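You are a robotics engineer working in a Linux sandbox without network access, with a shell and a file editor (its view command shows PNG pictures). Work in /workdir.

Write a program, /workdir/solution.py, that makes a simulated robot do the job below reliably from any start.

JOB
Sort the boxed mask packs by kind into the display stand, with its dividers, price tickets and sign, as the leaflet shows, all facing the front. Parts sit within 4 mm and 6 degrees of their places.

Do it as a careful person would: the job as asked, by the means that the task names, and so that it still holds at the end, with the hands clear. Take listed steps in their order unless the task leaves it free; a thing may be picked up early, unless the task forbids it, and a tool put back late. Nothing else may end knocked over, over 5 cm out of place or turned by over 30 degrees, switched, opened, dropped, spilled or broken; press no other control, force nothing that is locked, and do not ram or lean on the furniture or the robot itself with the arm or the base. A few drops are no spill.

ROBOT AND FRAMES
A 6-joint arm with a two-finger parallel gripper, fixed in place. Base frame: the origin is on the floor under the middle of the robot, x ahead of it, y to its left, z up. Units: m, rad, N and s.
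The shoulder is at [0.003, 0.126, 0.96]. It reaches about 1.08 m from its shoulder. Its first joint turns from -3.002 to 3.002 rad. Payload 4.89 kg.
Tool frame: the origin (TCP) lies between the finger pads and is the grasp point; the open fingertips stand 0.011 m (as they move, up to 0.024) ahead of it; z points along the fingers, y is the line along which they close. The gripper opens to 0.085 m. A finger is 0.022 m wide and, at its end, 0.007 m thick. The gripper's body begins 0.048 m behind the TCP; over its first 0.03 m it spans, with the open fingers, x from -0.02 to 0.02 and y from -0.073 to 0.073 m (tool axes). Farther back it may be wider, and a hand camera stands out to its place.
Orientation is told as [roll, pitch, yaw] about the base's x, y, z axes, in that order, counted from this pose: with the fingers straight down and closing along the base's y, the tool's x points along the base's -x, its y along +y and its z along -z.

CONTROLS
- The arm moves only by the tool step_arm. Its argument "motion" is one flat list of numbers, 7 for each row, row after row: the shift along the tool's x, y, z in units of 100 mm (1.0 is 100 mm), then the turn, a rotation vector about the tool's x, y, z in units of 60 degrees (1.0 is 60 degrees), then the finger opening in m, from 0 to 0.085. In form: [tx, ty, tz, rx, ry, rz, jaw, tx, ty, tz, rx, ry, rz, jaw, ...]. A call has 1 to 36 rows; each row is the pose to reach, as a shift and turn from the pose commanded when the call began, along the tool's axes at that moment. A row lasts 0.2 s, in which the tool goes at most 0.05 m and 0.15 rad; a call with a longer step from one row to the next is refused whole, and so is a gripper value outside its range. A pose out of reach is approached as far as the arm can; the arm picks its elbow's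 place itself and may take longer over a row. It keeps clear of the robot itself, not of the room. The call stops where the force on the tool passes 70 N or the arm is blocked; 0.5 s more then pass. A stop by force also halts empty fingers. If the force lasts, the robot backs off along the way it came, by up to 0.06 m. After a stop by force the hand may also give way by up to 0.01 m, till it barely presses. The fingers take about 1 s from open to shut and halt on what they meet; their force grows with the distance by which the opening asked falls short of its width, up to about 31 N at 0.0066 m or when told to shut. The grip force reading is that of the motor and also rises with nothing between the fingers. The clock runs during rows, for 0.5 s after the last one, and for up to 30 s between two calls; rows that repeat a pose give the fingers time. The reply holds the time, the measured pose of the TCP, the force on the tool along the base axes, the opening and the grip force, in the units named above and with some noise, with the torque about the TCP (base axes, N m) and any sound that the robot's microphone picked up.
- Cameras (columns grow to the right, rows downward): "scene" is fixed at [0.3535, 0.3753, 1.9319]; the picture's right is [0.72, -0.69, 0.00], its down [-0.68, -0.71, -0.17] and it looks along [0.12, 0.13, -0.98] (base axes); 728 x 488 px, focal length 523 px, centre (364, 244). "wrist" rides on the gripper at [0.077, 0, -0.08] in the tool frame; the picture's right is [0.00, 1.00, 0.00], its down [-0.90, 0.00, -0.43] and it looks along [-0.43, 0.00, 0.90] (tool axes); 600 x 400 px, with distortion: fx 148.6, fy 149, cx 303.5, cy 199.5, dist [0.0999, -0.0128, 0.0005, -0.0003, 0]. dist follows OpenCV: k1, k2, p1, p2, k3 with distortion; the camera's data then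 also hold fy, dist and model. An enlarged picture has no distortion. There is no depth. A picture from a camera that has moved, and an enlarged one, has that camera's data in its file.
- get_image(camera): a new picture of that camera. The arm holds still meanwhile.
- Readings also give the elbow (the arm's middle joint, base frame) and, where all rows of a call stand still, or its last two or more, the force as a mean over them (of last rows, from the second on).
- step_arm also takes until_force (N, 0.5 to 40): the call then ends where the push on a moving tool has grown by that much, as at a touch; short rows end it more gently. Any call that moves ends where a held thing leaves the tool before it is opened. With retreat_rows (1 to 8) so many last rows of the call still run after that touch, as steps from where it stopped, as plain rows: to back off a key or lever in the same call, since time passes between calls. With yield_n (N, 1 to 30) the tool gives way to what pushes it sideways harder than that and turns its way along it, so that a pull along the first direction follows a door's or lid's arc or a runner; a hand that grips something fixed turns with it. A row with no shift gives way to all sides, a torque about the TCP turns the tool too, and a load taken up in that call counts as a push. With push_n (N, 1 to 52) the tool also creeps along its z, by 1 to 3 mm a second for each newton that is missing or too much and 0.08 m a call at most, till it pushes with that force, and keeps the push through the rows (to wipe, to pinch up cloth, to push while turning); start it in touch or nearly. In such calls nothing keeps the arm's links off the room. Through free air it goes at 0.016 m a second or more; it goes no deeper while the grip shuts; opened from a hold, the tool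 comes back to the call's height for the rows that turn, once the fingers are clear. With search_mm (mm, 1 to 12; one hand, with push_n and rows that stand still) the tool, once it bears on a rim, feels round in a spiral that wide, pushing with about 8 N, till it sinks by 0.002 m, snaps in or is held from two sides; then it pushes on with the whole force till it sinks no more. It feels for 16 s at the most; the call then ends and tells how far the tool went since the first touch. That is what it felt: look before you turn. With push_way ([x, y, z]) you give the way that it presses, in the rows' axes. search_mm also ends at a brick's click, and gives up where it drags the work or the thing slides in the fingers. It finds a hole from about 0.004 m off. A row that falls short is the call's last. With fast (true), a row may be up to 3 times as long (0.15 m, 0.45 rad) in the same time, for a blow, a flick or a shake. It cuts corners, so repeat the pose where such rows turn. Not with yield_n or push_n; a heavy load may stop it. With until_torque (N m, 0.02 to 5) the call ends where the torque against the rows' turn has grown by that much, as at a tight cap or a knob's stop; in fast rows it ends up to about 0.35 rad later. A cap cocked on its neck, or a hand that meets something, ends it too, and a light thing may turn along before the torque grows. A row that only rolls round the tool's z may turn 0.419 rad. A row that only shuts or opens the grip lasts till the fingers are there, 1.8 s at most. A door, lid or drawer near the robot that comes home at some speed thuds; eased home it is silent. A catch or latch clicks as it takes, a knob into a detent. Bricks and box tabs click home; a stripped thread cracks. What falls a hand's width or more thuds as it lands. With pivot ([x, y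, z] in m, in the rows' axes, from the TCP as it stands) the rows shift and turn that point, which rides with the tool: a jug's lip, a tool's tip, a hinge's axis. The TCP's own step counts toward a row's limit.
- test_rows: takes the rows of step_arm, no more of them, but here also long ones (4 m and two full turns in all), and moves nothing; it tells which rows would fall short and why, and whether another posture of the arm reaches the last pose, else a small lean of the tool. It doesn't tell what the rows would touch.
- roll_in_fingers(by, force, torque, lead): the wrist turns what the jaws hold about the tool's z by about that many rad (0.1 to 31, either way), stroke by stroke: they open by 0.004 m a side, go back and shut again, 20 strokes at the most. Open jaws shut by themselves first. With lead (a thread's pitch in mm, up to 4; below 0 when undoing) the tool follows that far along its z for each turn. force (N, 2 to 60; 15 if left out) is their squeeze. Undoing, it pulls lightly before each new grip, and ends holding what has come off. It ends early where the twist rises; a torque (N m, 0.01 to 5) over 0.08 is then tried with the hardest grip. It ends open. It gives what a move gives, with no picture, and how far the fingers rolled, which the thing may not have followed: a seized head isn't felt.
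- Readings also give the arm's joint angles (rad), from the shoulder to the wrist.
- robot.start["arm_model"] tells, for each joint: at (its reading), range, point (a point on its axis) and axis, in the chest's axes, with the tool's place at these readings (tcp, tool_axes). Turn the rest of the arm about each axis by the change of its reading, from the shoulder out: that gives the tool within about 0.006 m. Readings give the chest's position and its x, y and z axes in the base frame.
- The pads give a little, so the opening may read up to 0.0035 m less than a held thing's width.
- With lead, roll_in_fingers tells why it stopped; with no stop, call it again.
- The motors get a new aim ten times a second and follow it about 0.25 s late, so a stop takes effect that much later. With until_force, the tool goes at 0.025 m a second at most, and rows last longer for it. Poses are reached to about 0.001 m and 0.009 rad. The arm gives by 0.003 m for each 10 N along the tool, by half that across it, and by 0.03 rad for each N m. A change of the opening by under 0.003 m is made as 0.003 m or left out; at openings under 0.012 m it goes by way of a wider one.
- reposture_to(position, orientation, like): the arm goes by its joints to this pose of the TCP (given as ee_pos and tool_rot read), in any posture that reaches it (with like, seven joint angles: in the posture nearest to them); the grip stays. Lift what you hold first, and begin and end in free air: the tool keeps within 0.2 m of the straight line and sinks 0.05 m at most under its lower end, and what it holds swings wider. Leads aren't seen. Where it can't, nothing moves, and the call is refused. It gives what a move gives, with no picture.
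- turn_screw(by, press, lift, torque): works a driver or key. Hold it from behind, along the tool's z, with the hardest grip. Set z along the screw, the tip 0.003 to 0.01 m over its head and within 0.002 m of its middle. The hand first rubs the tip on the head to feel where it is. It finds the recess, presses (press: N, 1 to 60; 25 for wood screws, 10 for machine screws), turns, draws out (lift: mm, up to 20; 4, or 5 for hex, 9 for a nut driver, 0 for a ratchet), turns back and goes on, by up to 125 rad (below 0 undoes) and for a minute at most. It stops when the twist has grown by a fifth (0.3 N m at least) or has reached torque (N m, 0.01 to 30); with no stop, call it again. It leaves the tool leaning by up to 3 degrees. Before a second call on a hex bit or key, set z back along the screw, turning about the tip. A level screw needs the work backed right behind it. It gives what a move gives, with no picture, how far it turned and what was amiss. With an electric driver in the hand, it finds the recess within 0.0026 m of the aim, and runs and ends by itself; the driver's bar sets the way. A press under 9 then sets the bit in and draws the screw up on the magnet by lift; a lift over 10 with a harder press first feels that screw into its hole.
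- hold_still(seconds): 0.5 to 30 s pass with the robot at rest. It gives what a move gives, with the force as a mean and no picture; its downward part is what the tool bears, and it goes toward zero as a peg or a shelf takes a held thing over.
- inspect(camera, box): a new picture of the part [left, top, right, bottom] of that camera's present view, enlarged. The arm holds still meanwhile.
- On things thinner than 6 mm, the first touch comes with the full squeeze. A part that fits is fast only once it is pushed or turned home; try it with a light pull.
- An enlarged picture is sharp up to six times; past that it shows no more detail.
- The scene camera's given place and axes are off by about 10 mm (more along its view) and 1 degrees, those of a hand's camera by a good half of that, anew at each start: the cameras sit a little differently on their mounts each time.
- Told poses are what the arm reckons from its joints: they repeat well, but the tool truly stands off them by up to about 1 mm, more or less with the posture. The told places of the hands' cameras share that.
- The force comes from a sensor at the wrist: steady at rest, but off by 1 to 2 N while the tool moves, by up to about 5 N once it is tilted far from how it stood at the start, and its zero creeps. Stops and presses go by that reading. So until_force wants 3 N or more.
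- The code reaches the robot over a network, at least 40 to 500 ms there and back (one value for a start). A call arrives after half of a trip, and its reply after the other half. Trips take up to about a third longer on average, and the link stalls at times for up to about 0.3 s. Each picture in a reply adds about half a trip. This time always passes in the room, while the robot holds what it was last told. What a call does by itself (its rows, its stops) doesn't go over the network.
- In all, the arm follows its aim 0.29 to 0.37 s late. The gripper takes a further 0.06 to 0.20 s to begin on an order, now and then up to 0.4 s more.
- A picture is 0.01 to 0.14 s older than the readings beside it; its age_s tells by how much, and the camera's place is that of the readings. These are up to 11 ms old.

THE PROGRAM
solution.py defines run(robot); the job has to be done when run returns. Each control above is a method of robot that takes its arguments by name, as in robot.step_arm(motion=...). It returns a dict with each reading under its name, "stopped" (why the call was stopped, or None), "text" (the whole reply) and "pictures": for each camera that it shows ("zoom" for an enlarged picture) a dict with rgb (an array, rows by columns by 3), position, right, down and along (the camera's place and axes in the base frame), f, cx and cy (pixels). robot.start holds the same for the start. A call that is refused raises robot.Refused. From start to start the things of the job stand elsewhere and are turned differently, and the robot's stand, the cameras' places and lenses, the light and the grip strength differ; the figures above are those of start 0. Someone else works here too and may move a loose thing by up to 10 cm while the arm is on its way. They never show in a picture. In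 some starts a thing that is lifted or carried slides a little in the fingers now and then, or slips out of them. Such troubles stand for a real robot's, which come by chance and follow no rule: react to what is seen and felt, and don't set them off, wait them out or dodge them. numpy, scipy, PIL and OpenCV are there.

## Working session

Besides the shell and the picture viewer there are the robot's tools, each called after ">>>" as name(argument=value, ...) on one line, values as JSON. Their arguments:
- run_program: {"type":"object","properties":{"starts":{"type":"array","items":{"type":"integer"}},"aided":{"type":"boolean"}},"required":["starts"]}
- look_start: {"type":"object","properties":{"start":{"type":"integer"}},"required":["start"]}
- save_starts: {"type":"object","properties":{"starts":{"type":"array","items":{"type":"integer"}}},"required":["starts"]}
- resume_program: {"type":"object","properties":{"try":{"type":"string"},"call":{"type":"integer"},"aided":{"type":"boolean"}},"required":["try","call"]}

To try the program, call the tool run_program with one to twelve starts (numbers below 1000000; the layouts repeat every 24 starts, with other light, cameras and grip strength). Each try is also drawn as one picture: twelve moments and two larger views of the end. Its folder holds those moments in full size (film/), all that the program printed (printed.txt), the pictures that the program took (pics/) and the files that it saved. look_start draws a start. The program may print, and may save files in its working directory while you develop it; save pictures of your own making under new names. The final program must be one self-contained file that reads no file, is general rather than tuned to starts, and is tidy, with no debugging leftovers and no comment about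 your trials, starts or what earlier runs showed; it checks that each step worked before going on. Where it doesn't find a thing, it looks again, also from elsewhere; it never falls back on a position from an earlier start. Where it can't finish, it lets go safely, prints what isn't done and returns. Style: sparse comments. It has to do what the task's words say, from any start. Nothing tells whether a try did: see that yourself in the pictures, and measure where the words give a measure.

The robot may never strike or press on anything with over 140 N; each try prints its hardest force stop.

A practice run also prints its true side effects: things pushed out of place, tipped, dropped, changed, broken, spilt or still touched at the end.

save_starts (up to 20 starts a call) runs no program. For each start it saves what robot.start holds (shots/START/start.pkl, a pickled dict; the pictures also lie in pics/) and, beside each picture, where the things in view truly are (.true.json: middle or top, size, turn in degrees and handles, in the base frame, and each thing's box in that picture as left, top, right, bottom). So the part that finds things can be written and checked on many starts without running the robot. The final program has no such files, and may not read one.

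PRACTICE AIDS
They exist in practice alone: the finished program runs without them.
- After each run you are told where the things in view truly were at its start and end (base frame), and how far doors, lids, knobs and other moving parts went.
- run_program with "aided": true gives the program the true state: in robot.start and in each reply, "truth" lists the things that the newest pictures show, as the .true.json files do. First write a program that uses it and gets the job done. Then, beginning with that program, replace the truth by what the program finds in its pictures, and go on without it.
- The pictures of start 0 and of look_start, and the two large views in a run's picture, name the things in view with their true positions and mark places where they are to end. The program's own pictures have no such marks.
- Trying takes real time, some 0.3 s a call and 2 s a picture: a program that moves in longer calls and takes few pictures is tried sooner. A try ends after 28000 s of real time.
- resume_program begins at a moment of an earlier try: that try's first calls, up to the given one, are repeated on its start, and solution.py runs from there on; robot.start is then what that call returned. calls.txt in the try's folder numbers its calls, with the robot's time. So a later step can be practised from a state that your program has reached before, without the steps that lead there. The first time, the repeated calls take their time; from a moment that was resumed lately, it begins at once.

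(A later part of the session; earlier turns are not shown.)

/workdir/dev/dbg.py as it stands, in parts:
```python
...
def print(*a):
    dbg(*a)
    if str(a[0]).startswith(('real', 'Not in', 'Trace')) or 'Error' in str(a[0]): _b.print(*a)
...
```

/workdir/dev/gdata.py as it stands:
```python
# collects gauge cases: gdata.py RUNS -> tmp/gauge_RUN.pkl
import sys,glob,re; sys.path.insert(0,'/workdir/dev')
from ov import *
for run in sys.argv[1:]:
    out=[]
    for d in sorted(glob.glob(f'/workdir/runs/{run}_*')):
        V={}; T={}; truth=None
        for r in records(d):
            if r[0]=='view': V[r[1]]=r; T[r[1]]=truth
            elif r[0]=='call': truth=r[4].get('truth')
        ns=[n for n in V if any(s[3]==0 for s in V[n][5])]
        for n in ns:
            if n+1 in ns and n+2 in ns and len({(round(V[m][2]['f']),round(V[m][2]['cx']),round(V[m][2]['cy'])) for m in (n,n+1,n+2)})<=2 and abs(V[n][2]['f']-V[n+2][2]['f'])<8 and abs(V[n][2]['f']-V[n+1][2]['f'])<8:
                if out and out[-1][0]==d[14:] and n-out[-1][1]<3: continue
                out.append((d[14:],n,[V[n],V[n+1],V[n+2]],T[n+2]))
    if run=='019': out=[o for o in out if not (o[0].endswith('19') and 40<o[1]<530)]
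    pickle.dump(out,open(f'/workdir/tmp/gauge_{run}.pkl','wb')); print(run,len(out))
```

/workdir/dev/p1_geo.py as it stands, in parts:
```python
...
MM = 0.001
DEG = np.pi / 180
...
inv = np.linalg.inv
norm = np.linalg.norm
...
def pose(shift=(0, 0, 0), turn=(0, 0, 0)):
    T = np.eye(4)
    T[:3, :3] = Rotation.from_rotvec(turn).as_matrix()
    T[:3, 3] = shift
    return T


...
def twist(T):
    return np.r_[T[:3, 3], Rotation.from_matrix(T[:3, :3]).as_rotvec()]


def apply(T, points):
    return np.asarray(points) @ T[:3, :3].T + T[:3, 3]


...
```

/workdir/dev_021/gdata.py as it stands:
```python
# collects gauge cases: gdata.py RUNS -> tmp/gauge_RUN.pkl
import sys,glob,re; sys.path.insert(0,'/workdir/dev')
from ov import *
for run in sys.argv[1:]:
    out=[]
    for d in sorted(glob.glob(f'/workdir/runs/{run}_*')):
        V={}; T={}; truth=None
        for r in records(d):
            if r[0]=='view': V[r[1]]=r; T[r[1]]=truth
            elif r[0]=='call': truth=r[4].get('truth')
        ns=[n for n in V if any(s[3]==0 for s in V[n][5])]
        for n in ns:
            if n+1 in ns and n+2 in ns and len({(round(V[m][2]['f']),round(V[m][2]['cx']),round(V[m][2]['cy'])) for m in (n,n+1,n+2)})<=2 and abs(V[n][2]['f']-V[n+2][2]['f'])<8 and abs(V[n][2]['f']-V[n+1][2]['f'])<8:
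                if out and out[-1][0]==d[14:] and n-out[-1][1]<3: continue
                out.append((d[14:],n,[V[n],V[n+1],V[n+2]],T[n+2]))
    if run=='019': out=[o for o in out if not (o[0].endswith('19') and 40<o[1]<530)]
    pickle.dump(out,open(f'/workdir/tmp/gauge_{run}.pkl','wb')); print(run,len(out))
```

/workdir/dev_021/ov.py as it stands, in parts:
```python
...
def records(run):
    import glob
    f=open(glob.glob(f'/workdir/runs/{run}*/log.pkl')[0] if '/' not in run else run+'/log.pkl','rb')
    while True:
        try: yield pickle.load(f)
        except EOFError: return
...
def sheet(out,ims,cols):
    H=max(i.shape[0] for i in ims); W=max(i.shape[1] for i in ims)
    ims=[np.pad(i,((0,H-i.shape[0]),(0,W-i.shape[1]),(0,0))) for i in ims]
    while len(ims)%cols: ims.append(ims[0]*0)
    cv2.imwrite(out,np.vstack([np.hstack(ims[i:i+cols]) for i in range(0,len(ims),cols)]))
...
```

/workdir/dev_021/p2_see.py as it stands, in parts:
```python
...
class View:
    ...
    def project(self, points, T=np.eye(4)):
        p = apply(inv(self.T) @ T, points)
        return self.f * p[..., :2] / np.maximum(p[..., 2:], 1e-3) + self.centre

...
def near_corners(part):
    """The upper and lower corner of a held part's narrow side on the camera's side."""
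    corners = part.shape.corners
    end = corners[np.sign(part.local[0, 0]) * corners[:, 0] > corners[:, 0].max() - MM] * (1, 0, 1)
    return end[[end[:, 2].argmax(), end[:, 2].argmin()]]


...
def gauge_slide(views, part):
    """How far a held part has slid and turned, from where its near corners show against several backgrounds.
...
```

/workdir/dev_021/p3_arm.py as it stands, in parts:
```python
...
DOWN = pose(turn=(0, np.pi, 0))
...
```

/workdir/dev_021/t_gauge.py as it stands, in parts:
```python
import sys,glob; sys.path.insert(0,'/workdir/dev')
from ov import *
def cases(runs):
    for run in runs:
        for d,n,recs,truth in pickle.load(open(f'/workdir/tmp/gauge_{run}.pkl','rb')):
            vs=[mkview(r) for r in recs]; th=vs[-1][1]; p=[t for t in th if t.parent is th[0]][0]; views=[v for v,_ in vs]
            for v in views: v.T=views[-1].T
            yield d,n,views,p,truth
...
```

View /workdir/tmp/a.png

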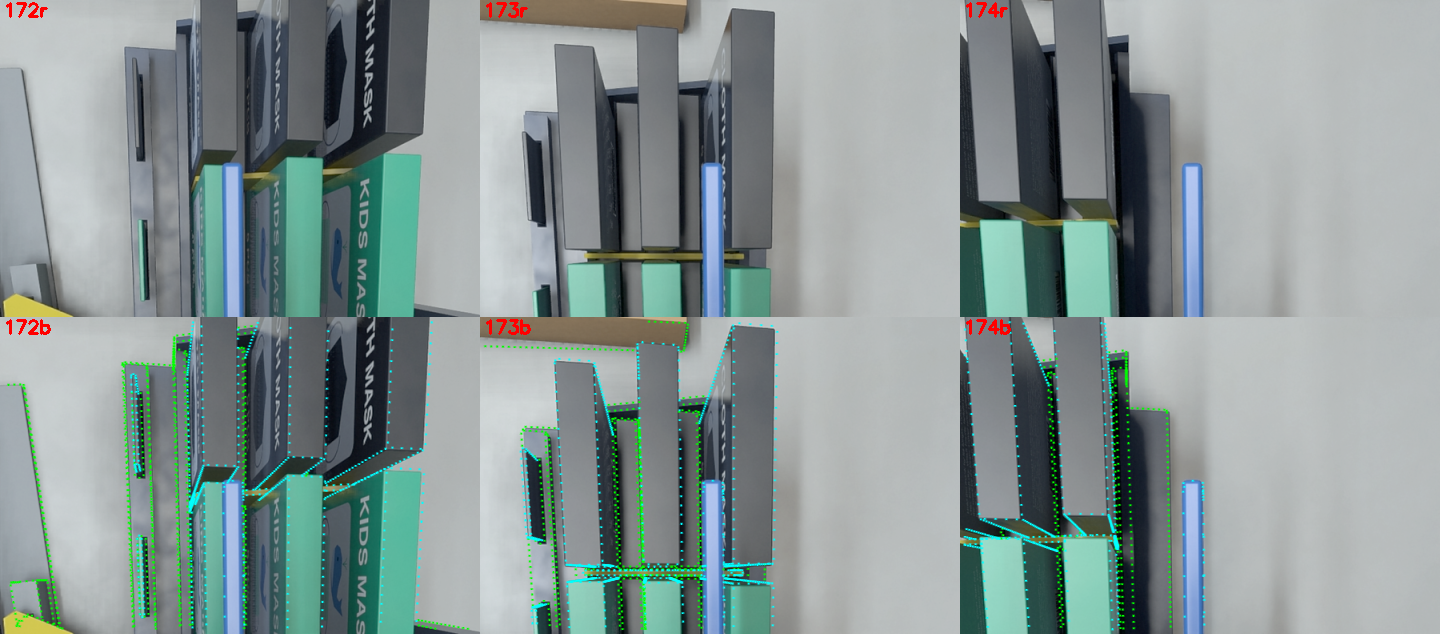

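```bash
cd /workdir; python dev/gdata.py 021 022; cat > tmp/g1.py <<'E'
import sys; sys.path.insert(0,'/workdir/dev')
from t_gauge import *
for d,n,views,p,truth in cases(['022']):
    if d.endswith('46') and n==172:
        s,sc=gauge_slide(views,p); print(twist(s)/np.repeat((MM,DEG),3),sc)
        ims=[cv2.resize(v.rgb[170:260,270:320,::-1],None,fx=6,fy=6,interpolation=cv2.INTER_CUBIC) for v in views]
        hand=p.parent.T
        for T,c in ((p.local,(0,0,255)),(s@p.local,(0,255,255))):
            for v,im in zip(views,ims):
                for u in v.project(apply(T,near_corners(p)),hand): cv2.circle(im,tuple(((u-(270,170)+.5)*6).astype(int)),4,c,-1); print(u)
        sheet('/workdir/tmp/a.png',ims,3)
E
python tmp/g1.py
```

```text
021 130
022 207
[-1.64963348  0.          6.17192812  0.         11.9         0.        ] 2.207573483366512
[290.6487058  204.29647109]
[296.57230142 250.15633346]
[290.6487058  204.29647109]
[296.57230142 250.15633346]
[290.6487058  204.29647109]
[296.57230142 250.15633346]
[289.46768702 213.12555879]
[295.65100634 203.91200506]
[289.46768702 213.12555879]
[295.65100634 203.91200506]
[289.46768702 213.12555879]
[295.65100634 203.91200506]
```

View /workdir/tmp/a.png

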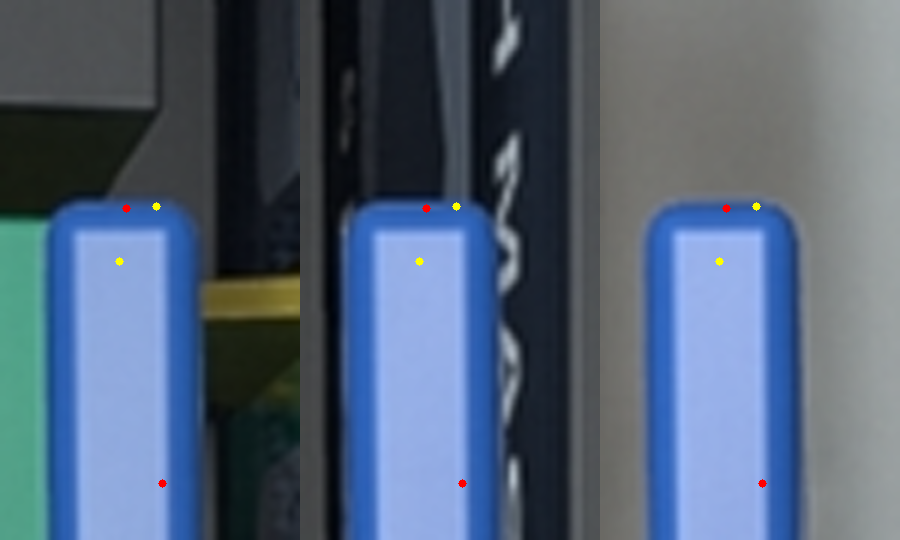

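```bash
cd /workdir; cat dev/slips.py; ls runs | cut -c1-3 | uniq -c | tr '\n' ' '; grep -l "left the tool" runs/*/dbg.txt | wc -l; grep -H "left the tool" runs/*/dbg.txt | cut -c6-110
```

```text
import sys,glob,re
exec(open('/workdir/dev/ov.py').read().split("if __name__")[0])
for run in sys.argv[1:]:
  for d in sorted(glob.glob(f'/workdir/runs/{run}*')):
    prev=None
    for r in records(d):
        if r[0]!='call' or r[2]!='step_arm': continue
        o=r[4]
        if (o['stopped'] and 'force on the tool changed' not in o['stopped']) or 'heard' in o['text']:
            ex=[l for l in o['text'].split('\n') if 'heard' in l or 'stop' in l.lower()]
            print(d[-11:],r[1],'t',prev['time_s'],o['time_s'],'from',prev['ee_pos'],'to',o['ee_pos'],'w',prev['gripper_width'],o['gripper_width'],'rows',len(r[3]['motion'])//7,' | '.join(ex)[:160])
        prev=o
      1 002       1 004       1 005       1 006       1 007       1 008       1 009       1 010       1 011       1 012       1 013       4 014       8 015       1 016      12 017       6 018       6 019       4 020       8 021       8 022 15
012_start1/dbg.txt:   <call 53 t=150.7 stopped=stopped in row 6: the held thing left the tool; the comman
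015_start3/dbg.txt:   <call 233 t=545.7 F=[0.1, 0.6, -0.2] stopped in row 8: the held thing left the tool
015_start3/dbg.txt:   <call 244 t=567.9 F=[0.4, 0.8, 0.1] stopped in row 9: the held thing left the tool;
015_start3/dbg.txt:   <call 264 t=610.1 F=[0.0, 0.6, -0.6] heard: thud | stopped in row 10: the held thin
015_start3/dbg.txt:   <call 272 t=624.6 F=[0.4, 0.9, -0.9] heard: thud | stopped in row 9: the held thing
015_start8/dbg.txt:   <call 137 t=359.9 F=[0.3, -0.2, -0.4] stopped in row 5: the held thing left the too
015_start8/dbg.txt:   <call 255 t=641.1 F=[0.2, -0.2, -0.8] heard: thud | stopped in row 10: the held thi
015_start9/dbg.txt:   <call 123 t=305.0 F=[0.6, -0.2, -0.2] stopped in row 9: the held thing left the too
017_start1/dbg.txt:   <call 249 t=703.5 F=[0.1, 0.5, 0.5] heard: thud | stopped in row 5: the held thing 
017_start10/dbg.txt:   <call 27 t=77.5 F=[0.5, -0.4, -0.1] stopped in row 5: the held thing left the tool
017_start13/dbg.txt:   <call 262 t=640.0 F=[-0.4, 0.0, 0.2] stopped in row 5: the held thing left the too
017_start3/dbg.txt:   <call 39 t=99.2 F=[0.2, -0.6, 0.6] stopped in row 5: the held thing left the tool; 
019_start19/dbg.txt:   <call 869 t=1252.4 F=[-0.8, -1.8, -0.8] heard: thud | stopped in row 6: the held t
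021_start32/dbg.txt:   <call 46 t=105.8 F=[0.0, -0.6, -0.5] stopped in row 5: the held thing left the too
021_start32/dbg.txt:   <call 380 t=815.5 F=[-0.2, -1.0, -0.9] heard: thud | stopped in row 10: the held t
021_start32/dbg.txt:   <call 415 t=888.1 F=[-0.3, -1.1, -0.4] stopped in row 8: the held thing left the t
021_start45/dbg.txt:   <call 375 t=811.8 F=[1.9, -0.2, -0.4] stopped in row 9: the held thing left the to
022_start35/dbg.txt:   <call 401 t=898.3 F=[-1.0, -0.6, 1.2] stopped in row 2: the held thing left the to
022_start35/dbg.txt:   <call 414 t=945.0 F=[-1.9, -0.8, 2.3] stopped in row 2: the held thing left the to
022_start37/dbg.txt:   <call 381 t=874.5 F=[0.0, -0.1, 1.3] stopped in row 2: the held thing left the too
022_start37/dbg.txt:   <call 430 t=1044.4 F=[1.1, -0.8, -0.8] heard: thud | stopped in row 3: the held th
022_start46/dbg.txt:   <call 66 t=144.9 F=[-0.2, 0.1, 0.2] stopped in row 5: the held thing left the tool
022_start46/dbg.txt:   <call 92 t=201.8 F=[-0.2, 0.3, 0.2] heard: thud | stopped in row 3: the held thing
022_start46/dbg.txt:   <call 389 t=793.9 F=[0.2, -0.2, 0.1] stopped in row 5: the held thing left the too
022_start48/dbg.txt:   <call 725 t=1162.4 F=[-4.2, 2.3, -0.7] stopped in row 6: the held thing left the t
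022_start48/dbg.txt:   <call 1106 t=2229.4 F=[0.7, 0.3, -0.6] heard: thud | stopped in row 5: the held th
022_start48/dbg.txt:   <call 1139 t=2328.7 F=[1.3, -0.4, -0.5] heard: thud | stopped in row 8: the held t
022_start48/dbg.txt:   <call 1156 t=2396.8 F=[-0.2, 0.6, -0.1] stopped in row 3: the held thing left the 
022_start48/dbg.txt:   <call 1161 t=2406.3 F=[-0.7, 0.5, 0.3] stopped in row 4: the held thing left the t
022_start48/dbg.txt:   <call 1164 t=2412.3 F=[-1.1, 0.4, -0.4] stopped in row 4: the held thing left the 
022_start48/dbg.txt:   <call 1167 t=2418.5 F=[-0.5, 0.6, -0.2] stopped in row 4: the held thing left the 
022_start48/dbg.txt:   <call 1170 t=2424.7 F=[-1.0, 0.5, 0.0] stopped in row 4: the held thing left the t
022_start48/dbg.txt:   <call 1173 t=2430.9 F=[-0.9, 0.6, -0.3] stopped in row 4: the held thing left the 
```

```bash
cd /workdir; n=$(grep -n "=== pack cloth" runs/022_start48/dbg.txt | sed -n 2p | cut -d: -f1); tail -n +$n runs/022_start48/dbg.txt | grep -v colour | cut -c1-180 | head -64
```

```text
=== pack cloth stand [-153.    3.   30.] grasp [-0.43  0.   -0.9 ] -0.9
   [v36 align tray3 f=350] 0.98 d=-0.2 0.1 0.3 -0.1 -0.0 0.0
   [v36 align pack13 f=350] 0.98 d=0.0 0.1 0.0 0.0 -0.0 0.1 TRUE-EST -0.5 -0.0 -0.7 0.6 tilt 0/0.1
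grip 0.0175 [-1.2  0.3  0.6]
gauge [0.5 0.5] 2.2  TRUE-EST 0.2 -0.4 0.7 0.1 tilt 2/2.0
   [v40 align stand1 f=436] 0.89 d=-0.4 -0.2 0.3 -0.0 0.0 -0.0 TRUE-EST -0.2 0.9 -0.3 0.3 tilt 0/0.0
   mouth True -12 [-1.   0.3 -0.2]
seated [ 0.7 -0.7 -0.2 -0.1 -0.3  0.4]  TRUE-EST -0.8 -0.3 0.3 -0.0 tilt 0/0.3
   [v41 align stand1 f=268] 0.85 d=0.4 -0.2 0.6 0.2 0.2 -0.0 TRUE-EST -0.9 1.5 -0.6 0.3 tilt 0/0.3
   [v41 align pack13 f=268] 0.84 d=2.1 -0.7 5.1 0.2 -0.4 0.2 TRUE-EST -1.4 0.6 -6.7 0.1 tilt 0/0.6
   off [ 1.6 -1.   5.1  0.2 -0.4  0.2]
a pack is not where it was put
   [v44 align stand1 f=296] 0.86 d=-0.3 0.6 -0.0 0.1 -0.0 0.1 TRUE-EST -0.3 0.8 0.0 0.2 tilt 0/0.1
   [v44 align pack13 f=296] 0.90 d=1.5 -0.6 0.0 -0.0 -0.3 0.0 TRUE-EST -0.3 -0.3 -0.5 0.2 tilt 0/0.3
   [v44 align pack13 f=296] 0.87 d=1.8 -0.7 -12.6 -0.0 -0.4 0.0 TRUE-EST -0.4 -0.3 -1.8 0.2 tilt 0/0.5
   [v44 align pack13 f=296] 0.27 d=-3.1 -1.5 1.7 -0.7 -1.4 0.3
   [v44 align stand1 f=296] 0.84 d=-0.0 0.0 -0.0 0.1 0.0 0.0 TRUE-EST -0.3 0.8 0.0 0.2 tilt 0/0.1
   [v44 align pack13 f=296] 0.90 d=1.5 -0.6 -0.0 0.0 -0.3 0.0 TRUE-EST -0.3 -0.3 -0.5 0.2 tilt 0/0.3
   [v44 align pack13 f=296] 0.88 d=1.7 -0.7 -12.7 -0.0 -0.4 -0.0 TRUE-EST -0.4 -0.3 -1.8 0.3 tilt 0/0.4
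   [v44 align pack13 f=296] 0.27 d=-3.0 -1.5 1.6 -0.7 -1.5 0.3
   found 0.95 stand [-161.  189.   98.    0.   -0.    0.]  TRUE-EST -0.3 -0.4 -0.5 0.2 tilt 0/0.3
LOST boxed cloth mask pack stand frame [-152.    2.   97.] from drop [-1.  1. 97.] yaw 0 tilt 0
   off [ 1.1 -0.6  0.  -0.  -0.3  0. ]
=== pack cloth stand [-153.   41.   52.] grasp [-0.68  0.   -0.73] 0.7
   [v45 align tray3 f=288] 0.97 d=0.6 -0.1 -0.5 -0.1 0.1 -0.0
   [v45 align pack9 f=288] 1.00 d=0.2 -0.2 0.1 -0.1 0.0 0.1 TRUE-EST -0.4 -0.1 -0.3 -0.4 tilt 0/0.3
grip 0.0175 [-1.3  0.8  0.5]
gauge [ 0.4 27.9] 0.5  TRUE-EST 18.0 0.5 -31.9 -1.6 tilt 22/3.7
gauge [ 0.9 28.1] 1.4  TRUE-EST 18.7 0.4 -31.7 -1.8 tilt 22/3.6
a pack has turned too far in the fingers
   HELD t=351.2 w=0.0175 z=0.209  TRUE-EST -20.5 0.5 -17.4 -0.4 tilt 6/0.4
   HELD t=353.6 w=0.0175 z=0.211  TRUE-EST -21.4 0.3 -17.2 -0.5 tilt 7/0.1
   HELD t=355.7 w=0.0175 z=0.211  TRUE-EST -20.4 0.2 -18.0 -0.2 tilt 6/0.3
gauge [0.5 0. ] 1.3  TRUE-EST -21.2 -0.4 -17.6 -0.2 tilt 6/0.4
   [v55 align rack2 f=201] 0.94 d=-0.1 -1.9 -0.2 0.0 0.1 -0.0
   HELD t=359.9 w=0.0175 z=0.049  TRUE-EST -20.3 0.3 -17.7 -0.2 tilt 7/0.1
   <call 153 t=361.7 F=[-3.2, 1.9, 0.4] stopped in row 5: the force on the tool changed by as much as was asked; the commanded pose now lies on the row's line, as far along as the 
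   HELD t=361.7 w=0.0175 z=0.047  TRUE-EST -20.8 -0.6 -17.7 0.3 tilt 7/0.3
   mouth False 22 [-3.2  1.9  0.4]
seated [ 0.   0.4 22.5  0.2  0.1  0.3]  TRUE-EST -20.8 -0.6 -17.7 0.3 tilt 7/0.3
   HELD t=365.2 w=0.0175 z=0.210  TRUE-EST -20.5 -0.3 -17.9 -0.4 tilt 6/0.1
   HELD t=367.3 w=0.0175 z=0.210  TRUE-EST -20.4 -0.1 -17.6 -0.2 tilt 7/0.1
   HELD t=369.6 w=0.0175 z=0.211  TRUE-EST -20.8 -0.2 -17.7 -0.4 tilt 7/0.5
gauge [-0.5 -0.3] 1.3  TRUE-EST -21.6 -0.4 -17.6 -0.4 tilt 7/0.4
   [v59 align rack2 f=201] 0.91 d=0.2 0.2 -0.2 0.0 0.1 0.1
   HELD t=373.6 w=0.0175 z=0.050  TRUE-EST -21.2 -0.1 -17.2 -0.4 tilt 6/0.2
   <call 162 t=375.3 F=[-4.2, 1.8, 0.3] stopped in row 4: the force on the tool changed by as much as was asked; the commanded pose now lies on the row's line, as far along as the 
   HELD t=375.3 w=0.0175 z=0.048  TRUE-EST -21.0 0.4 -18.4 -0.4 tilt 7/0.4
   mouth False 23 [-4.2  1.8  0.3]
seated [ 0.   0.7 23.2  0.4  0.1 -0. ]  TRUE-EST -21.0 0.4 -18.4 -0.4 tilt 7/0.4
   HELD t=378.8 w=0.0175 z=0.210  TRUE-EST -16.7 -0.2 -20.7 -0.6 tilt 2/0.2
   HELD t=381.1 w=0.0175 z=0.211  TRUE-EST -16.9 -0.6 -20.6 -0.5 tilt 2/0.1
   HELD t=383.3 w=0.0175 z=0.210  TRUE-EST -17.0 -0.1 -20.7 -0.4 tilt 3/0.4
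gauge [-0.5  4.2] 1.1  TRUE-EST -16.7 -1.0 -20.5 -0.4 tilt 3/0.3
   [v63 align rack2 f=201] 0.92 d=-0.2 -0.2 -0.1 0.0 0.1 -0.1
   HELD t=387.3 w=0.0175 z=0.050  TRUE-EST -18.9 -1.2 -21.3 -0.4 tilt 3/0.2
   <call 171 t=388.9 F=[-3.9, 2.0, 0.0] stopped in row 4: the force on the tool changed by as much as was asked; the commanded pose now lies on the row's line, as far along as the 
   HELD t=388.9 w=0.0175 z=0.049  TRUE-EST -18.7 -1.3 -21.1 -0.4 tilt 3/0.2
   mouth False 24 [-3.9  2.   0. ]
seated [-0.7 -0.8 23.8 -0.1  0.1  0. ]  TRUE-EST -18.7 -1.3 -21.1 -0.4 tilt 3/0.2
   HELD t=392.4 w=0.0175 z=0.209  TRUE-EST -18.8 -1.4 -20.9 0.5 tilt 3/0.3
   HELD t=394.8 w=0.0175 z=0.211  TRUE-EST -18.6 -0.4 -21.4 0.0 tilt 3/0.3
   HELD t=397.0 w=0.0175 z=0.210  TRUE-EST -18.8 -0.4 -20.8 -0.6 tilt 3/0.3
gauge [ 25.  -41.8] -0.0  TRUE-EST -18.8 -0.3 -20.8 -0.5 tilt 3/0.2
```

```bash
cd /workdir; cat dev/calls.py; python dev/calls.py 022_start48 128 140 | cut -c1-200; n=$(grep -n "=== sign" runs/022_start48/dbg.txt | head -1 | cut -d: -f1); tail -n +$n runs/022_start48/dbg.txt | grep -v colour | cut -c1-180 | head -24; python dev/calls.py 022_start48 1153 1163 | cut -c1-200
```

```text
# calls.py RUN from to : shows calls
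import sys
exec(open('/workdir/dev/ov.py').read().split("if __name__")[0])
a,b=int(sys.argv[2]),int(sys.argv[3])
for r in records(sys.argv[1]):
    if r[0]=='call' and a<=r[1]<=b:
        k=dict(r[3]); m=k.pop('motion',None); o=r[4]
        print(r[1],r[2],k,'rows',len(m)//7 if m else '',np.round(m[-7:],3) if m else '', 't',o.get('time_s'),o.get('ee_pos'),o.get('tool_rot'),'w',o.get('gripper_width'),o.get('gripper_force'),'F',o.get('contact_force'),o.get('torque'),'STOP',o.get('stopped'))
        if len(sys.argv)>4: print(o['text'])
128 step_arm {} rows 19 [ 1.205  1.664  1.218 -0.5   -0.591 -1.277  0.03 ] t 322.4 [0.1948, 0.8164, 0.9191] [-0.003, -0.744, 2.208] w 0.0296 0.2 F [-1.7, 0.7, 0.0] [-0.05, -0.16, -0.09] STOP None
129 inspect {'camera': 'wrist', 'box': [60, 17, 399, 242]} rows   t None None None w None None F None None STOP None
130 step_arm {'until_force': 8} rows 4 [ 0.333  0.002  0.353 -0.002 -0.007  0.001  0.03 ] t 326.3 [0.1952, 0.8155, 0.8703] [-0.002, -0.754, 2.206] w 0.0296 0.1 F [-1.6, 1.0, 0.4] [-0.1, -0.17, -0.06] 
131 step_arm {} rows 2 [0.    0.    0.    0.    0.    0.    0.014] t 328.9 [0.1952, 0.8155, 0.8704] [-0.002, -0.754, 2.206] w 0.0175 15.7 F [-1.3, 0.8, 0.5] [-0.09, -0.15, -0.05] STOP None
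132 step_arm {} rows 10 [-1.414 -0.003 -1.506  0.     0.     0.     0.014] t 331.9 [0.1952, 0.816, 1.077] [-0.002, -0.756, 2.206] w 0.0175 18.1 F [-2.4, 0.8, -1.0] [0.01, -0.2, -0.18] STOP None
133 step_arm {} rows 8 [ 1.528e+00 -1.103e+00 -1.441e+00 -6.200e-02 -1.000e-03 -1.580e-01
  1.400e-02] t 334.5 [0.409, 0.7123, 1.0772] [-0.089, -0.751, 2.433] w 0.0175 17.9 F [-2.1, 0.7, -0.3] [-0.05, -0.2, -0.11] STOP None
134 inspect {'camera': 'wrist', 'box': [118, 33, 490, 281]} rows   t None None None w None None F None None STOP None
135 step_arm {} rows 4 [-0.338 -0.596  0.367  0.003 -0.     0.     0.014] t 336.9 [0.415, 0.7905, 1.0768] [-0.091, -0.749, 2.429] w 0.0175 18.5 F [-2.1, 0.1, -0.5] [0.04, -0.21, -0.15] STOP None
136 inspect {'camera': 'wrist', 'box': [118, 33, 490, 281]} rows   t None None None w None None F None None STOP None
137 step_arm {} rows 3 [ 0.176 -0.592 -0.108  0.    -0.002 -0.003  0.014] t 339.1 [0.4708, 0.8187, 1.0769] [-0.089, -0.749, 2.428] w 0.0175 18.3 F [-2.1, 0.5, -0.7] [0.01, -0.18, -0.12] STOP None
138 inspect {'camera': 'wrist', 'box': [118, 33, 490, 281]} rows   t None None None w None None F None None STOP None
139 step_arm {} rows 6 [ 0.165  1.192 -0.265  0.    -0.002 -0.003  0.014] t 341.9 [0.4092, 0.7119, 1.0775] [-0.105, -0.749, 2.442] w 0.0175 18.7 F [-1.5, 1.1, -0.4] [-0.08, -0.11, -0.04] STOP None
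140 inspect {'camera': 'wrist', 'box': [87, 4, 524, 295]} rows   t None None None w None None F None None STOP None
=== sign sign stand [  0.  83. 180.] grasp [-0.43  0.   -0.9 ] 0.9
   [v461 align rack2 f=233] 0.45 d=-0.5 -0.6 0.5 0.0 -0.1 0.7
   [v463 align rack2 f=569] 0.65 d=0.4 2.9 0.8 0.7 0.1 0.2
   [v463 align rack2 f=569] 0.65 d=-0.0 0.0 0.8 0.7 0.1 0.0
the rack had to be looked for
=== sign sign stand [  0.  83. 180.] grasp [-0.43  0.   -0.9 ] 0.9
the arm was stopped on its way
=== sign sign stand [  0.  83. 180.] grasp [-0.43  0.   -0.9 ] 0.9
   <call 1155 t=2395.0 F=[-0.2, -2.6, 11.1] stopped in row 10: the force on the tool passed its limit at 70 N (the readings are from after the stop); the commanded pose is now the 
the arm was stopped on its way
=== sign sign stand [  0.  83. 180.] grasp [-0.43  0.   -0.9 ] 0.9
   <call 1156 t=2396.8 F=[-0.2, 0.6, -0.1] stopped in row 3: the held thing left the tool; the commanded pose is now the measured one
the arm was stopped on its way
=== sign sign stand [  0.  83. 180.] grasp [-0.43  0.   -0.9 ] 0.9
the arm was stopped on its way
=== sign sign stand [  0.  83. 180.] grasp [-0.43  0.   -0.9 ] 0.9
   [v464 align rack2 f=235] 0.19 d=-0.1 -0.1 -1.4 0.0 -0.2 -1.2
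   <call 1161 t=2406.3 F=[-0.7, 0.5, 0.3] stopped in row 4: the held thing left the tool; the commanded pose is now the measured one
the arm was stopped on its way
=== sign sign stand [  0.  83. 180.] grasp [-0.43  0.   -0.9 ] 0.9
the arm was stopped on its way
=== sign sign stand [  0.  83. 180.] grasp [-0.43  0.   -0.9 ] 0.9
   <call 1164 t=2412.3 F=[-1.1, 0.4, -0.4] stopped in row 4: the held thing left the tool; the commanded pose is now the measured one
the arm was stopped on its way
1153 step_arm {} rows 25 [-1.206 -0.667  2.01  -0.326 -0.349 -1.478  0.016] t 2390.5 [0.4851, 0.553, 0.889] [-0.04, -0.457, 2.391] w 0.0179 4.1 F [1.0, 6.8, 26.9] [0.22, -0.28, 0.0] STOP None
1154 step_arm {} rows 1 [ 0.047  0.043  0.107 -0.02   0.006  0.011  0.016] t 2391.7 [0.4854, 0.5516, 0.8854] [-0.044, -0.452, 2.393] w 0.0185 7.6 F [7.2, 9.6, 41.8] [0.47, -0.6, 0.01] STOP None
1155 step_arm {} rows 10 [ 0.02   0.034  0.08  -0.023  0.001  0.013  0.016] t 2395.0 [0.4818, 0.5499, 0.8846] [0.009, -0.447, 2.368] w 0.0208 6.7 F [-0.2, -2.6, 11.1] [-0.2, -0.01, 0.0] STOP stopped i
1156 step_arm {} rows 10 [ 0.03  -0.007  0.068  0.017 -0.004 -0.009  0.016] t 2396.8 [0.4807, 0.5509, 0.9504] [0.0, -0.447, 2.372] w 0.0156 0.1 F [-0.2, 0.6, -0.1] [-0.05, -0.01, 0.0] STOP stopped in 
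1157 step_arm {} rows 8 [ 0.327 -0.007  0.655  0.01  -0.004 -0.005  0.016] t 2399.6 [0.4829, 0.5507, 0.8831] [-0.019, -0.45, 2.38] w 0.0172 2.6 F [-1.9, -0.6, 14.3] [-0.17, -0.04, 0.02] STOP None
1158 step_arm {} rows 1 [ 0.021  0.008  0.055 -0.004 -0.001  0.002  0.016] t 2400.8 [0.4831, 0.5508, 0.8821] [-0.016, -0.45, 2.379] w 0.0175 4.5 F [-0.9, -1.1, 23.7] [-0.12, -0.05, 0.01] STOP None
1159 step_arm {} rows 10 [ 0.016  0.009  0.047 -0.002 -0.001  0.001  0.016] t 2404.1 [0.4821, 0.5511, 0.881] [-0.023, -0.454, 2.382] w 0.0185 7.3 F [-2.2, 1.0, 32.7] [-0.04, -0.1, 0.05] STOP None
1160 inspect {'camera': 'wrist', 'box': [166, 0, 581, 276]} rows   t None None None w None None F None None STOP None
1161 step_arm {} rows 25 [-1.477  1.166 -1.53   0.326  0.353  1.477  0.016] t 2406.3 [0.4809, 0.5509, 0.9476] [-0.009, -0.452, 2.375] w 0.0156 0.2 F [-0.7, 0.5, 0.3] [-0.06, -0.08, -0.03] STOP stopped
1162 step_arm {} rows 9 [ 0.318 -0.009  0.642 -0.007  0.002  0.002  0.016] t 2409.3 [0.4833, 0.552, 0.8829] [-0.005, -0.451, 2.375] w 0.0172 2.9 F [-2.7, -0.5, 17.0] [-0.11, -0.08, 0.0] STOP None
1163 step_arm {} rows 1 [ 0.027  0.01   0.064 -0.004  0.001  0.002  0.016] t 2410.5 [0.4837, 0.5515, 0.8815] [-0.014, -0.452, 2.381] w 0.0179 6.2 F [-1.4, 0.9, 28.4] [-0.02, -0.11, 0.02] STOP None
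```

```bash
cd /workdir; cat dev/slides.py; cat dev/p1_geo.py | sed -n 1,241p
```

```text
import sys,glob,re
for run in sys.argv[1:]:
  for f in sorted(glob.glob(f'/workdir/runs/{run}_start*/dbg.txt'),key=lambda f:int(re.search(r'start(\d+)',f)[1])):
    out=[]; cur=None
    for l in open(f):
        if l.startswith('==='): cur=[l.split()[1][:4],0,0,'']; out.append(cur)
        if cur and l.startswith('   HELD'):
            v=[float(x) for x in l.split('TRUE-EST')[1].split()[:3]]; t=float(l.split('tilt')[1].split('/')[0])
            if abs(v[2])>abs(cur[1]) and abs(v[1])<5: cur[1]=v[2]
            cur[2]=max(cur[2],t) if abs(v[1])<5 else cur[2]
        if cur and 'left the tool' in l: cur[3]='OUT'
    print(f.split('/')[-2],' '.join(f'{a}({b:.0f},{c:.0f}{d})' for a,b,c,d in out if abs(b)>3 or c>1.5 or d))
"""Fills the mask display stand in the order of its leaflet."""
import functools
import itertools

import cv2
import numpy as np
from scipy.ndimage import gaussian_filter1d, maximum_filter1d, median_filter
from scipy.optimize import least_squares
from scipy.spatial.transform import Rotation

MM = 0.001
DEG = np.pi / 180
TABLE = 0.74
KINDS = ("cloth", "kids", "pale", "pink")
LANE = 102.1
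POCKETS = ((-35, 8), (3, 30), (41, 52))

inv = np.linalg.inv
norm = np.linalg.norm


# Geometry

def pose(shift=(0, 0, 0), turn=(0, 0, 0)):
    T = np.eye(4)
    T[:3, :3] = Rotation.from_rotvec(turn).as_matrix()
    T[:3, 3] = shift
    return T


def spot(x=0, y=0, z=0, yaw=0):
    """A pose from millimetres and a turn about z."""
    return pose(np.array([x, y, z]) * MM, (0, 0, yaw))


def twist(T):
    return np.r_[T[:3, 3], Rotation.from_matrix(T[:3, :3]).as_rotvec()]


def apply(T, points):
    return np.asarray(points) @ T[:3, :3].T + T[:3, 3]


def raised(T, height):
    return pose((0, 0, height)) @ T


def turned_about(T, point, turn):
    return pose(point, turn) @ pose(-np.asarray(point)) @ T


def yaw_of(T):
    return np.arctan2(-T[0, 1], T[1, 1])


def level(T, height=TABLE):
    return pose((T[0, 3], T[1, 3], height), (0, 0, yaw_of(T)))


def rect(x0, x1, y0, y1, z):
    return [(x0, y0, z), (x1, y0, z), (x1, y1, z), (x0, y1, z)]


class Shape:
    """Convex solids and the edges that show on them; given in mm, kept in m."""

    def __init__(self):
        self.solids, self.faces, self.edges, self.holes = [], [], [], []

    def outline(self, ring):
        ring = np.array(ring) * MM
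        self.edges += list(zip(ring, np.roll(ring, -1, 0)))
        return self

    def hole(self, *bounds):
        self.holes.append(np.array(rect(*bounds)) * MM)
        return self.outline(rect(*bounds))

    def loft(self, *rings):
        for ring in rings:
            self.outline(ring)
        rings = np.array(rings, float) * MM
        faces = [rings[0], rings[-1]]
        for a, b in zip(rings, rings[1:]):
            faces += [np.array([a[i - 1], a[i], b[i], b[i - 1]]) for i in range(len(a))]
            self.edges += list(zip(a, b))
        planes = []
        for face in faces:
            n = np.cross(face, np.roll(face, -1, 0)).sum(0)
            n *= np.sign(n @ (face.mean(0) - rings.mean((0, 1)))) / norm(n)
            planes.append([*n, -n @ face.mean(0)])
        self.solids.append(np.array(planes))
        self.faces += faces
        return self

    def box(self, x0, x1, y0, y1, z0, z1):
        return self.loft(rect(x0, x1, y0, y1, z0), rect(x0, x1, y0, y1, z1))

    def along_x(self, x0, x1, profile):
        return self.loft(*[[(x, y, z) for y, z in profile] for x in (x0, x1)])

    def along_y(self, y0, y1, profile):
        return self.loft(*[[(x, y, z) for x, z in profile] for y in (y0, y1)])

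    def corners(self):
        return np.unique(np.concatenate(self.faces), axis=0)

    def middle(self):
        return (self.corners.min(0) + self.corners.max(0)) / 2

    def edge_points(self):
        """Points every few mm along the edges, with the edges' directions."""
        points, directions = [], []
        for a, b in self.edges:
            count = max(1, int(norm(b - a) / (4 * MM)))
            points += [a + (b - a) * (i + 0.5) / count for i in range(count)]
            directions += [(b - a) / norm(b - a)] * count
        return np.array(points), np.array(directions)

    def face_points(self):
        rng, points = np.random.default_rng(0), []
        for face in self.faces:
            for b, c in zip(face[1:], face[2:]):
                area = np.cross(b - face[0], c - face[0]) * (1, 1, 3)
                count = rng.poisson(norm(area) / (12 * MM) ** 2)
                points.append(rng.dirichlet((1, 1, 1), count) @ [face[0], b, c])
        return np.concatenate(points)

    def points(self):
        faces = self.face_points
        for hole in self.holes:
            faces = faces[((faces < hole.min(0) - MM) | (faces > hole.max(0) + MM)).any(1)]
        return np.r_[self.edge_points[0], faces]

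    def hides(self, eye, points):
        out = np.zeros(len(points), bool)
        for planes in self.solids:
            a = planes[:, :3] @ eye + planes[:, 3] + 0.3 * MM
            b = points @ planes[:, :3].T + planes[:, 3] + 0.3 * MM
            t = a / np.where(a == b, 1e-12, a - b)
            enter = np.where(a > 0, np.where(b < 0, t, 2.0), 0.0).max(1)
            leave = np.where((a <= 0) & (b > 0), t, 1.0).min(1)
            out |= enter < leave
        return out

    def gap(self, points):
        """Least distance of the points from the solids, below zero inside."""
        return min((points @ s[:, :3].T + s[:, 3]).max(1).min(initial=1.0) for s in self.solids)


def stand_shape():
    s = Shape().box(-206.5, 206.5, -90.7, 90.7, 0, 8)
    for side in (-1, 1):
        s.along_x(side * 202.8, side * 206.5, [(-54, 8), (60, 8), (60, 100), (-54, 52)])
    s.along_x(-202.8, 202.8, [(-54, 8), (-45.5, 8), (-45.5, 39), (-47.4, 42), (-54, 42)])
    s.along_x(-202.8, 202.8, [(60, 8), (51.5, 8), (51.5, 83), (53.4, 86), (60, 86)])
    for lane in range(4):
        x0 = max((lane - 2) * LANE + 2.1, -202.8)
        x1 = min((lane - 1) * LANE - 2.1, 202.8)
        for y, floor in POCKETS[:2]:
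            s.loft(rect(x0, x1, y + 10.5, y + 27.5, floor), rect(x0, x1, y + 10.5, y + 27.5, floor + 45),
                   rect(x0 + 2, x1 - 2, y + 12.4, y + 25.6, floor + 48.2))
            s.box(x0, x1, y + 27.5, y + 48.5, 8, floor + 22)
        x = (lane - 1.5) * LANE
        s.hole(x - 30.2, x + 30.2, -84.1, -77.9, 21)
    s.box(-200.3, 200.3, -89, -73, 8, 21)
    return s.box(-24, 24, 74, 90, 8, 190).hole(-16.3, 16.3, 77.3, 86.7, 190)


def rack_shape():
    s = Shape().box(-180.6, 180.6, -50.4, 50.4, 0, 2)
    s.box(-175, 175, -46.8, -29.2, 2, 16.8).box(-175, 175, -8.8, 8.8, 2, 24.8)
    for x in (-135, -45, 45, 135):
        s.hole(x - 30.7, x + 30.7, -41.4, -34.6, 16.8)
    for x in (-120, 0, 120):
        s.hole(x - 50.2, x + 50.2, -3.5, 3.5, 24.8)
    return s.box(-40, 40, 29.3, 46.7, 2, 33.3)


def tray_shape():
    s = Shape().box(-55, 55, -130, 130, 0, 42)
    for y in np.arange(-2.5, 3) * 43:
        s.hole(-51, 51, y - 12.2, y + 12.2, 42)
    return s


@functools.lru_cache(None)
def finger_shape(opening_mm):
    s, half = Shape(), opening_mm / 2
    tip = fingertip(opening_mm * MM) / MM
    for side in (-1, 1):
        def ring(width, inner, outer, z):
            return rect(-width, width, side * inner, side * outer, z)
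        s.loft(ring(11, half, half + 7, tip), ring(11, half, half + 13, tip - 37))
        s.loft(ring(14, half + 1, half + 13, tip - 37), ring(14, half + 1, half + 30, tip - 49))
        s.loft(ring(20, half + 2, half + 30, tip - 49), ring(20, 5, 70, -62))
    return s.box(-20, 20, -73, 73, -78, -62).box(-20, 20, -42, 42, -62, -48)


def fingertip(opening):
    """How far the fingertips stand ahead of the TCP."""
    return np.sqrt(0.0575 ** 2 - (opening / 2 - 0.0055) ** 2) - 0.033


STAND, RACK, TRAY = stand_shape(), rack_shape(), tray_shape()
PACK = Shape().box(-46.8, 46.8, -8.8, 8.8, 0, 135)
DIVIDER = Shape().along_y(-1.5, 1.5, [(-47.4, 0), (47.4, 0), (47.4, 108.3), (40, 113), (-47.4, 70)])
TICKET = Shape().box(-27.8, 27.8, -1.4, 1.4, 0, 43.8)
SIGN = Shape().box(-100, 100, -1.9, 1.9, 25.8, 84.8).box(-13, 13, -1.9, 1.9, 0, 25.8)
PALM = Shape().box(-38, 38, -70, 70, -95, -78).box(-42, 42, -45, 45, -190, -95)
PALM.box(-47, 0, -25, 25, -110, -83).box(38, 102, -22, 22, -118, -68)


class Thing:
    """A shape whose pose is kept relative to whatever carries it. Its front is its -y side."""

    def __init__(self, name, shape, paint, parent=None, local=np.eye(4)):
        self.name, self.shape, self.paint = name, shape, paint
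        self.parent, self.local, self.colour = parent, local, None

    @property
    def T(self):
        return self.local if self.parent is None else self.parent.T @ self.local

    @T.setter
    def T(self, T):
        self.local = T if self.parent is None else inv(self.parent.T) @ T

    @property
    def corners(self):
        return apply(self.T, self.shape.corners)

    def move_to(self, parent):
        T = self.T
        self.parent = parent
        self.T = T
```

```bash
cd /workdir; cat > dev/carries.py <<'E'
# carries.py RUNS: for each carry, how the true centre moved in the tool frame
import sys,glob; sys.path.insert(0,'/workdir/dev')
from ov import *
def tool(o): return pose(o['ee_pos'],Rotation.from_euler('xyz',o['tool_rot']).as_rotvec())@DOWN
for run in sys.argv[1:]:
  for d in sorted(glob.glob(f'/workdir/runs/{run}_*')):
    cur=None; n=0; out=[]
    for r in records(d):
        if r[0]!='call' or r[2]!='step_arm': continue
        o=r[4]; T=tool(o); held=o['gripper_force']>6 and o['gripper_width']>0.002
        if not held: cur=None; continue
        tr=[x for x in o.get('truth') or [] if any(k in x['name'] for k in ('pack','divider','ticket','mask sign'))]
        want='pack' if abs(o['gripper_width']-.0175)<.002 else 'ticket' if o['gripper_width']>.04 else 'divider' if o['gripper_width']<.0034 else 'sign'
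        tr=[(apply(inv(T),np.array(x['centre']))/MM,x) for x in tr if want in x['name']]
        tr=[(p,x) for p,x in tr if abs(p[1])<4 and norm(p)<110]
        if cur is None: cur=dict(want=want,p=None,t0=o['time_s'],tilt=np.arccos(-T[2,2])/DEG,z0=T[2,3]); n+=1
        if not tr: continue
        p,x=min(tr,key=lambda e:abs(e[0][1]))
        if cur['p'] is not None and norm(p-cur['p'])>2.2 and 'force on' not in (o['stopped'] or ''):
            g=T[:3,:3].T@(0,0,-1)
            out.append(f"   {want} c{r[1]} +{o['time_s']-cur['t0']:.0f}s tool tilt {cur['tilt']:.0f} g({g[0]:.2f},{g[2]:.2f}) at ({cur['p'][0]:.0f},{cur['p'][2]:.0f}) moved ({p[0]-cur['p'][0]:.1f},{p[2]-cur['p'][2]:.1f}) tilt {cur['tt']:.0f}->{x['tilt']:.0f} dz {1000*(T[2,3]-cur['z']):.0f}")
        cur['p'],cur['tt'],cur['z']=p,x['tilt'],T[2,3]
    print(d[14:],n,'carries'); print('\n'.join(out[:9])) if out else None
E
python dev/carries.py 021 022
```

```text
021_start26 20 carries
021_start27 20 carries
021_start28 20 carries
021_start29 20 carries
021_start30 20 carries
   divider c47 +7s tool tilt 0 g(0.00,1.00) at (-18,24) moved (1.5,4.1) tilt 0->6 dz 0
   ticket c320 +3s tool tilt 7 g(0.13,0.99) at (3,15) moved (1.5,5.3) tilt 0->0 dz 202
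021_start32 21 carries
   divider c59 +3s tool tilt 0 g(-0.00,1.00) at (103,24) moved (-121.7,-1.2) tilt 0->0 dz 204
   pack c99 +9s tool tilt 0 g(-0.00,1.00) at (-1,61) moved (1.0,3.8) tilt 0->0 dz 2
021_start33 20 carries
021_start45 20 carries
   pack c105 +18s tool tilt 0 g(0.00,1.00) at (-1,61) moved (-0.0,3.7) tilt 0->0 dz -94
022_start34 21 carries
   pack c106 +3s tool tilt 17 g(0.25,0.96) at (3,62) moved (2.1,4.0) tilt 0->9 dz 209
   pack c244 +6s tool tilt 0 g(-0.00,1.00) at (-0,61) moved (-0.1,3.1) tilt 0->0 dz 1
   ticket c326 +9s tool tilt 13 g(0.29,0.96) at (4,15) moved (2.3,5.8) tilt 1->4 dz 0
   ticket c370 +27s tool tilt 12 g(0.23,0.97) at (4,19) moved (1.2,4.6) tilt 1->0 dz -165
022_start35 21 carries
   divider c46 +3s tool tilt 0 g(0.00,1.00) at (-17,25) moved (-0.0,2.6) tilt 0->4 dz 203
022_start37 24 carries
   divider c28 +7s tool tilt 0 g(0.00,1.00) at (-17,25) moved (0.8,2.9) tilt 0->4 dz -0
   pack c87 +11s tool tilt 0 g(-0.00,1.00) at (-0,61) moved (0.0,3.2) tilt 1->0 dz -2
   pack c107 +6s tool tilt 43 g(0.68,0.74) at (16,66) moved (4.5,1.6) tilt 1->3 dz 0
   pack c131 +9s tool tilt 0 g(0.00,0.99) at (-1,61) moved (0.0,4.2) tilt 8->8 dz 1
   pack c306 +7s tool tilt 0 g(-0.00,1.00) at (-2,61) moved (1.5,5.6) tilt 0->0 dz 1
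022_start38 21 carries
022_start39 20 carries
022_start41 22 carries
   pack c166 +7s tool tilt 26 g(-0.44,0.90) at (-8,64) moved (-2.1,2.5) tilt 0->1 dz -2
   pack c182 +27s tool tilt 26 g(-0.51,0.86) at (-10,67) moved (-5.5,5.7) tilt 4->1 dz 69
022_start46 27 carries
   pack c106 +9s tool tilt 0 g(0.00,1.00) at (0,61) moved (-0.5,6.1) tilt 4->1 dz 0
   ticket c360 +5s tool tilt 13 g(0.22,0.97) at (4,15) moved (1.1,4.9) tilt 0->0 dz 0
   ticket c513 +8s tool tilt 13 g(0.23,0.97) at (3,16) moved (1.5,5.4) tilt 0->0 dz -165
022_start48 33 carries
   divider c67 +8s tool tilt 0 g(-0.00,1.00) at (-18,24) moved (0.7,2.3) tilt 0->4 dz 0
   pack c85 +3s tool tilt 8 g(0.16,0.98) at (2,61) moved (1.5,9.5) tilt 0->6 dz 207
   pack c94 +20s tool tilt 8 g(0.18,0.98) at (4,71) moved (0.9,4.6) tilt 7->2 dz -82
   pack c132 +3s tool tilt 43 g(0.69,0.73) at (16,65) moved (36.2,10.8) tilt 0->21 dz 207
   pack c163 +50s tool tilt 43 g(0.95,0.32) at (53,76) moved (3.6,-3.4) tilt 7->2 dz 162
   pack c170 +58s tool tilt 43 g(0.97,0.25) at (57,73) moved (4.9,-3.1) tilt 3->3 dz -161
   pack c215 +122s tool tilt 43 g(0.97,0.25) at (62,69) moved (4.6,-1.6) tilt 3->1 dz -159
   pack c279 +213s tool tilt 43 g(0.97,0.25) at (65,68) moved (4.0,-2.2) tilt 0->2 dz 0
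   pack c358 +323s tool tilt 43 g(0.97,0.25) at (66,68) moved (3.0,-3.1) tilt 1->3 dz -1
```

```bash
cd /workdir; cat > dev/outs.py <<'E'
# outs.py RUNS: real slip-outs
import sys,glob; sys.path.insert(0,'/workdir/dev')
from ov import *
tot={}
for run in sys.argv[1:]:
  for d in sorted(glob.glob(f'/workdir/runs/{run}_*')):
    if not os.path.exists(d+'/log.pkl'): continue
    prev=None; t0=None; z0=None
    for r in records(d):
        if r[0]!='call' or r[2]!='step_arm': continue
        o=r[4]; held=o['gripper_force']>6 and o['gripper_width']>0.002
        if prev and 'left the tool' in (o['stopped'] or '') and t0:
            w=prev['gripper_width']; want='pack' if abs(w-.0175)<.002 else 'ticket' if w>.04 else 'divider' if w<.0034 else 'sign'
            print(d[14:],r[1],want,f"t {o['time_s']:.0f} +{o['time_s']-t0:.1f}s lift {1000*(o['ee_pos'][2]-p0[2]):.0f} aside {1000*norm(np.subtract(o['ee_pos'],p0)[:2]):.0f}",'thud' if 'thud' in o['text'] else '')
        if held and t0 is None: t0,p0=o['time_s'],o['ee_pos']
        if not held: t0=None
        prev=o
E
python dev/outs.py 012 013 014 015 016 017 018 019 021 022; grep -c . runs/020*/calls.txt; grep -H "slipped" runs/020*/printed.txt
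```

```text
012_start1 53 divider t 151 +2.1s lift 84 aside 1 
015_start3 233 ticket t 546 +7.4s lift 66 aside 226 
015_start3 244 ticket t 568 +7.6s lift 43 aside 178 
015_start3 264 ticket t 610 +2.6s lift 203 aside 0 thud
015_start3 272 sign t 625 +2.3s lift 199 aside 0 thud
015_start8 137 pack t 360 +1.6s lift 104 aside 1 
015_start8 255 ticket t 641 +2.6s lift 203 aside 1 thud
015_start9 123 pack t 305 +2.4s lift 202 aside 1 
017_start1 249 ticket t 704 +9.7s lift 136 aside 243 thud
017_start10 27 divider t 78 +2.0s lift 121 aside 0 
017_start13 262 sign t 640 +1.5s lift 111 aside 0 
017_start3 39 divider t 99 +1.4s lift 102 aside 1 
019_start19 869 pack t 1252 +1031.7s lift 165 aside 436 thud
021_start32 46 divider t 106 +1.5s lift 101 aside 0 
021_start32 380 ticket t 816 +34.6s lift 204 aside 162 thud
021_start32 415 ticket t 888 +43.6s lift 201 aside 164 
021_start45 375 ticket t 812 +9.6s lift 39 aside 220 
022_start37 430 ticket t 1044 +13.5s lift 179 aside 239 thud
022_start46 66 divider t 145 +1.4s lift 106 aside 1 
022_start46 92 divider t 202 +24.6s lift 203 aside 163 thud
022_start46 389 ticket t 794 +1.8s lift 121 aside 1 
022_start48 725 pack t 1162 +833.5s lift 104 aside 361 
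022_start48 1106 ticket t 2229 +12.5s lift 204 aside 231 thud
022_start48 1139 ticket t 2329 +6.3s lift 208 aside 260 thud
022_start48 1156 sign t 2397 +5.1s lift 65 aside 5 
022_start48 1161 pack t 2406 +2.2s lift 67 aside 1 
022_start48 1164 pack t 2412 +1.8s lift 62 aside 2 
022_start48 1167 pack t 2418 +1.7s lift 69 aside 2 
022_start48 1173 pack t 2431 +1.8s lift 69 aside 2 
runs/020_start24/calls.txt:417
runs/020_start31/calls.txt:403
runs/020_start44/calls.txt:403
runs/020_start45/calls.txt:578
runs/020_start24/printed.txt:a ticket slipped out of the fingers
runs/020_start45/printed.txt:a sign slipped out of the fingers
```

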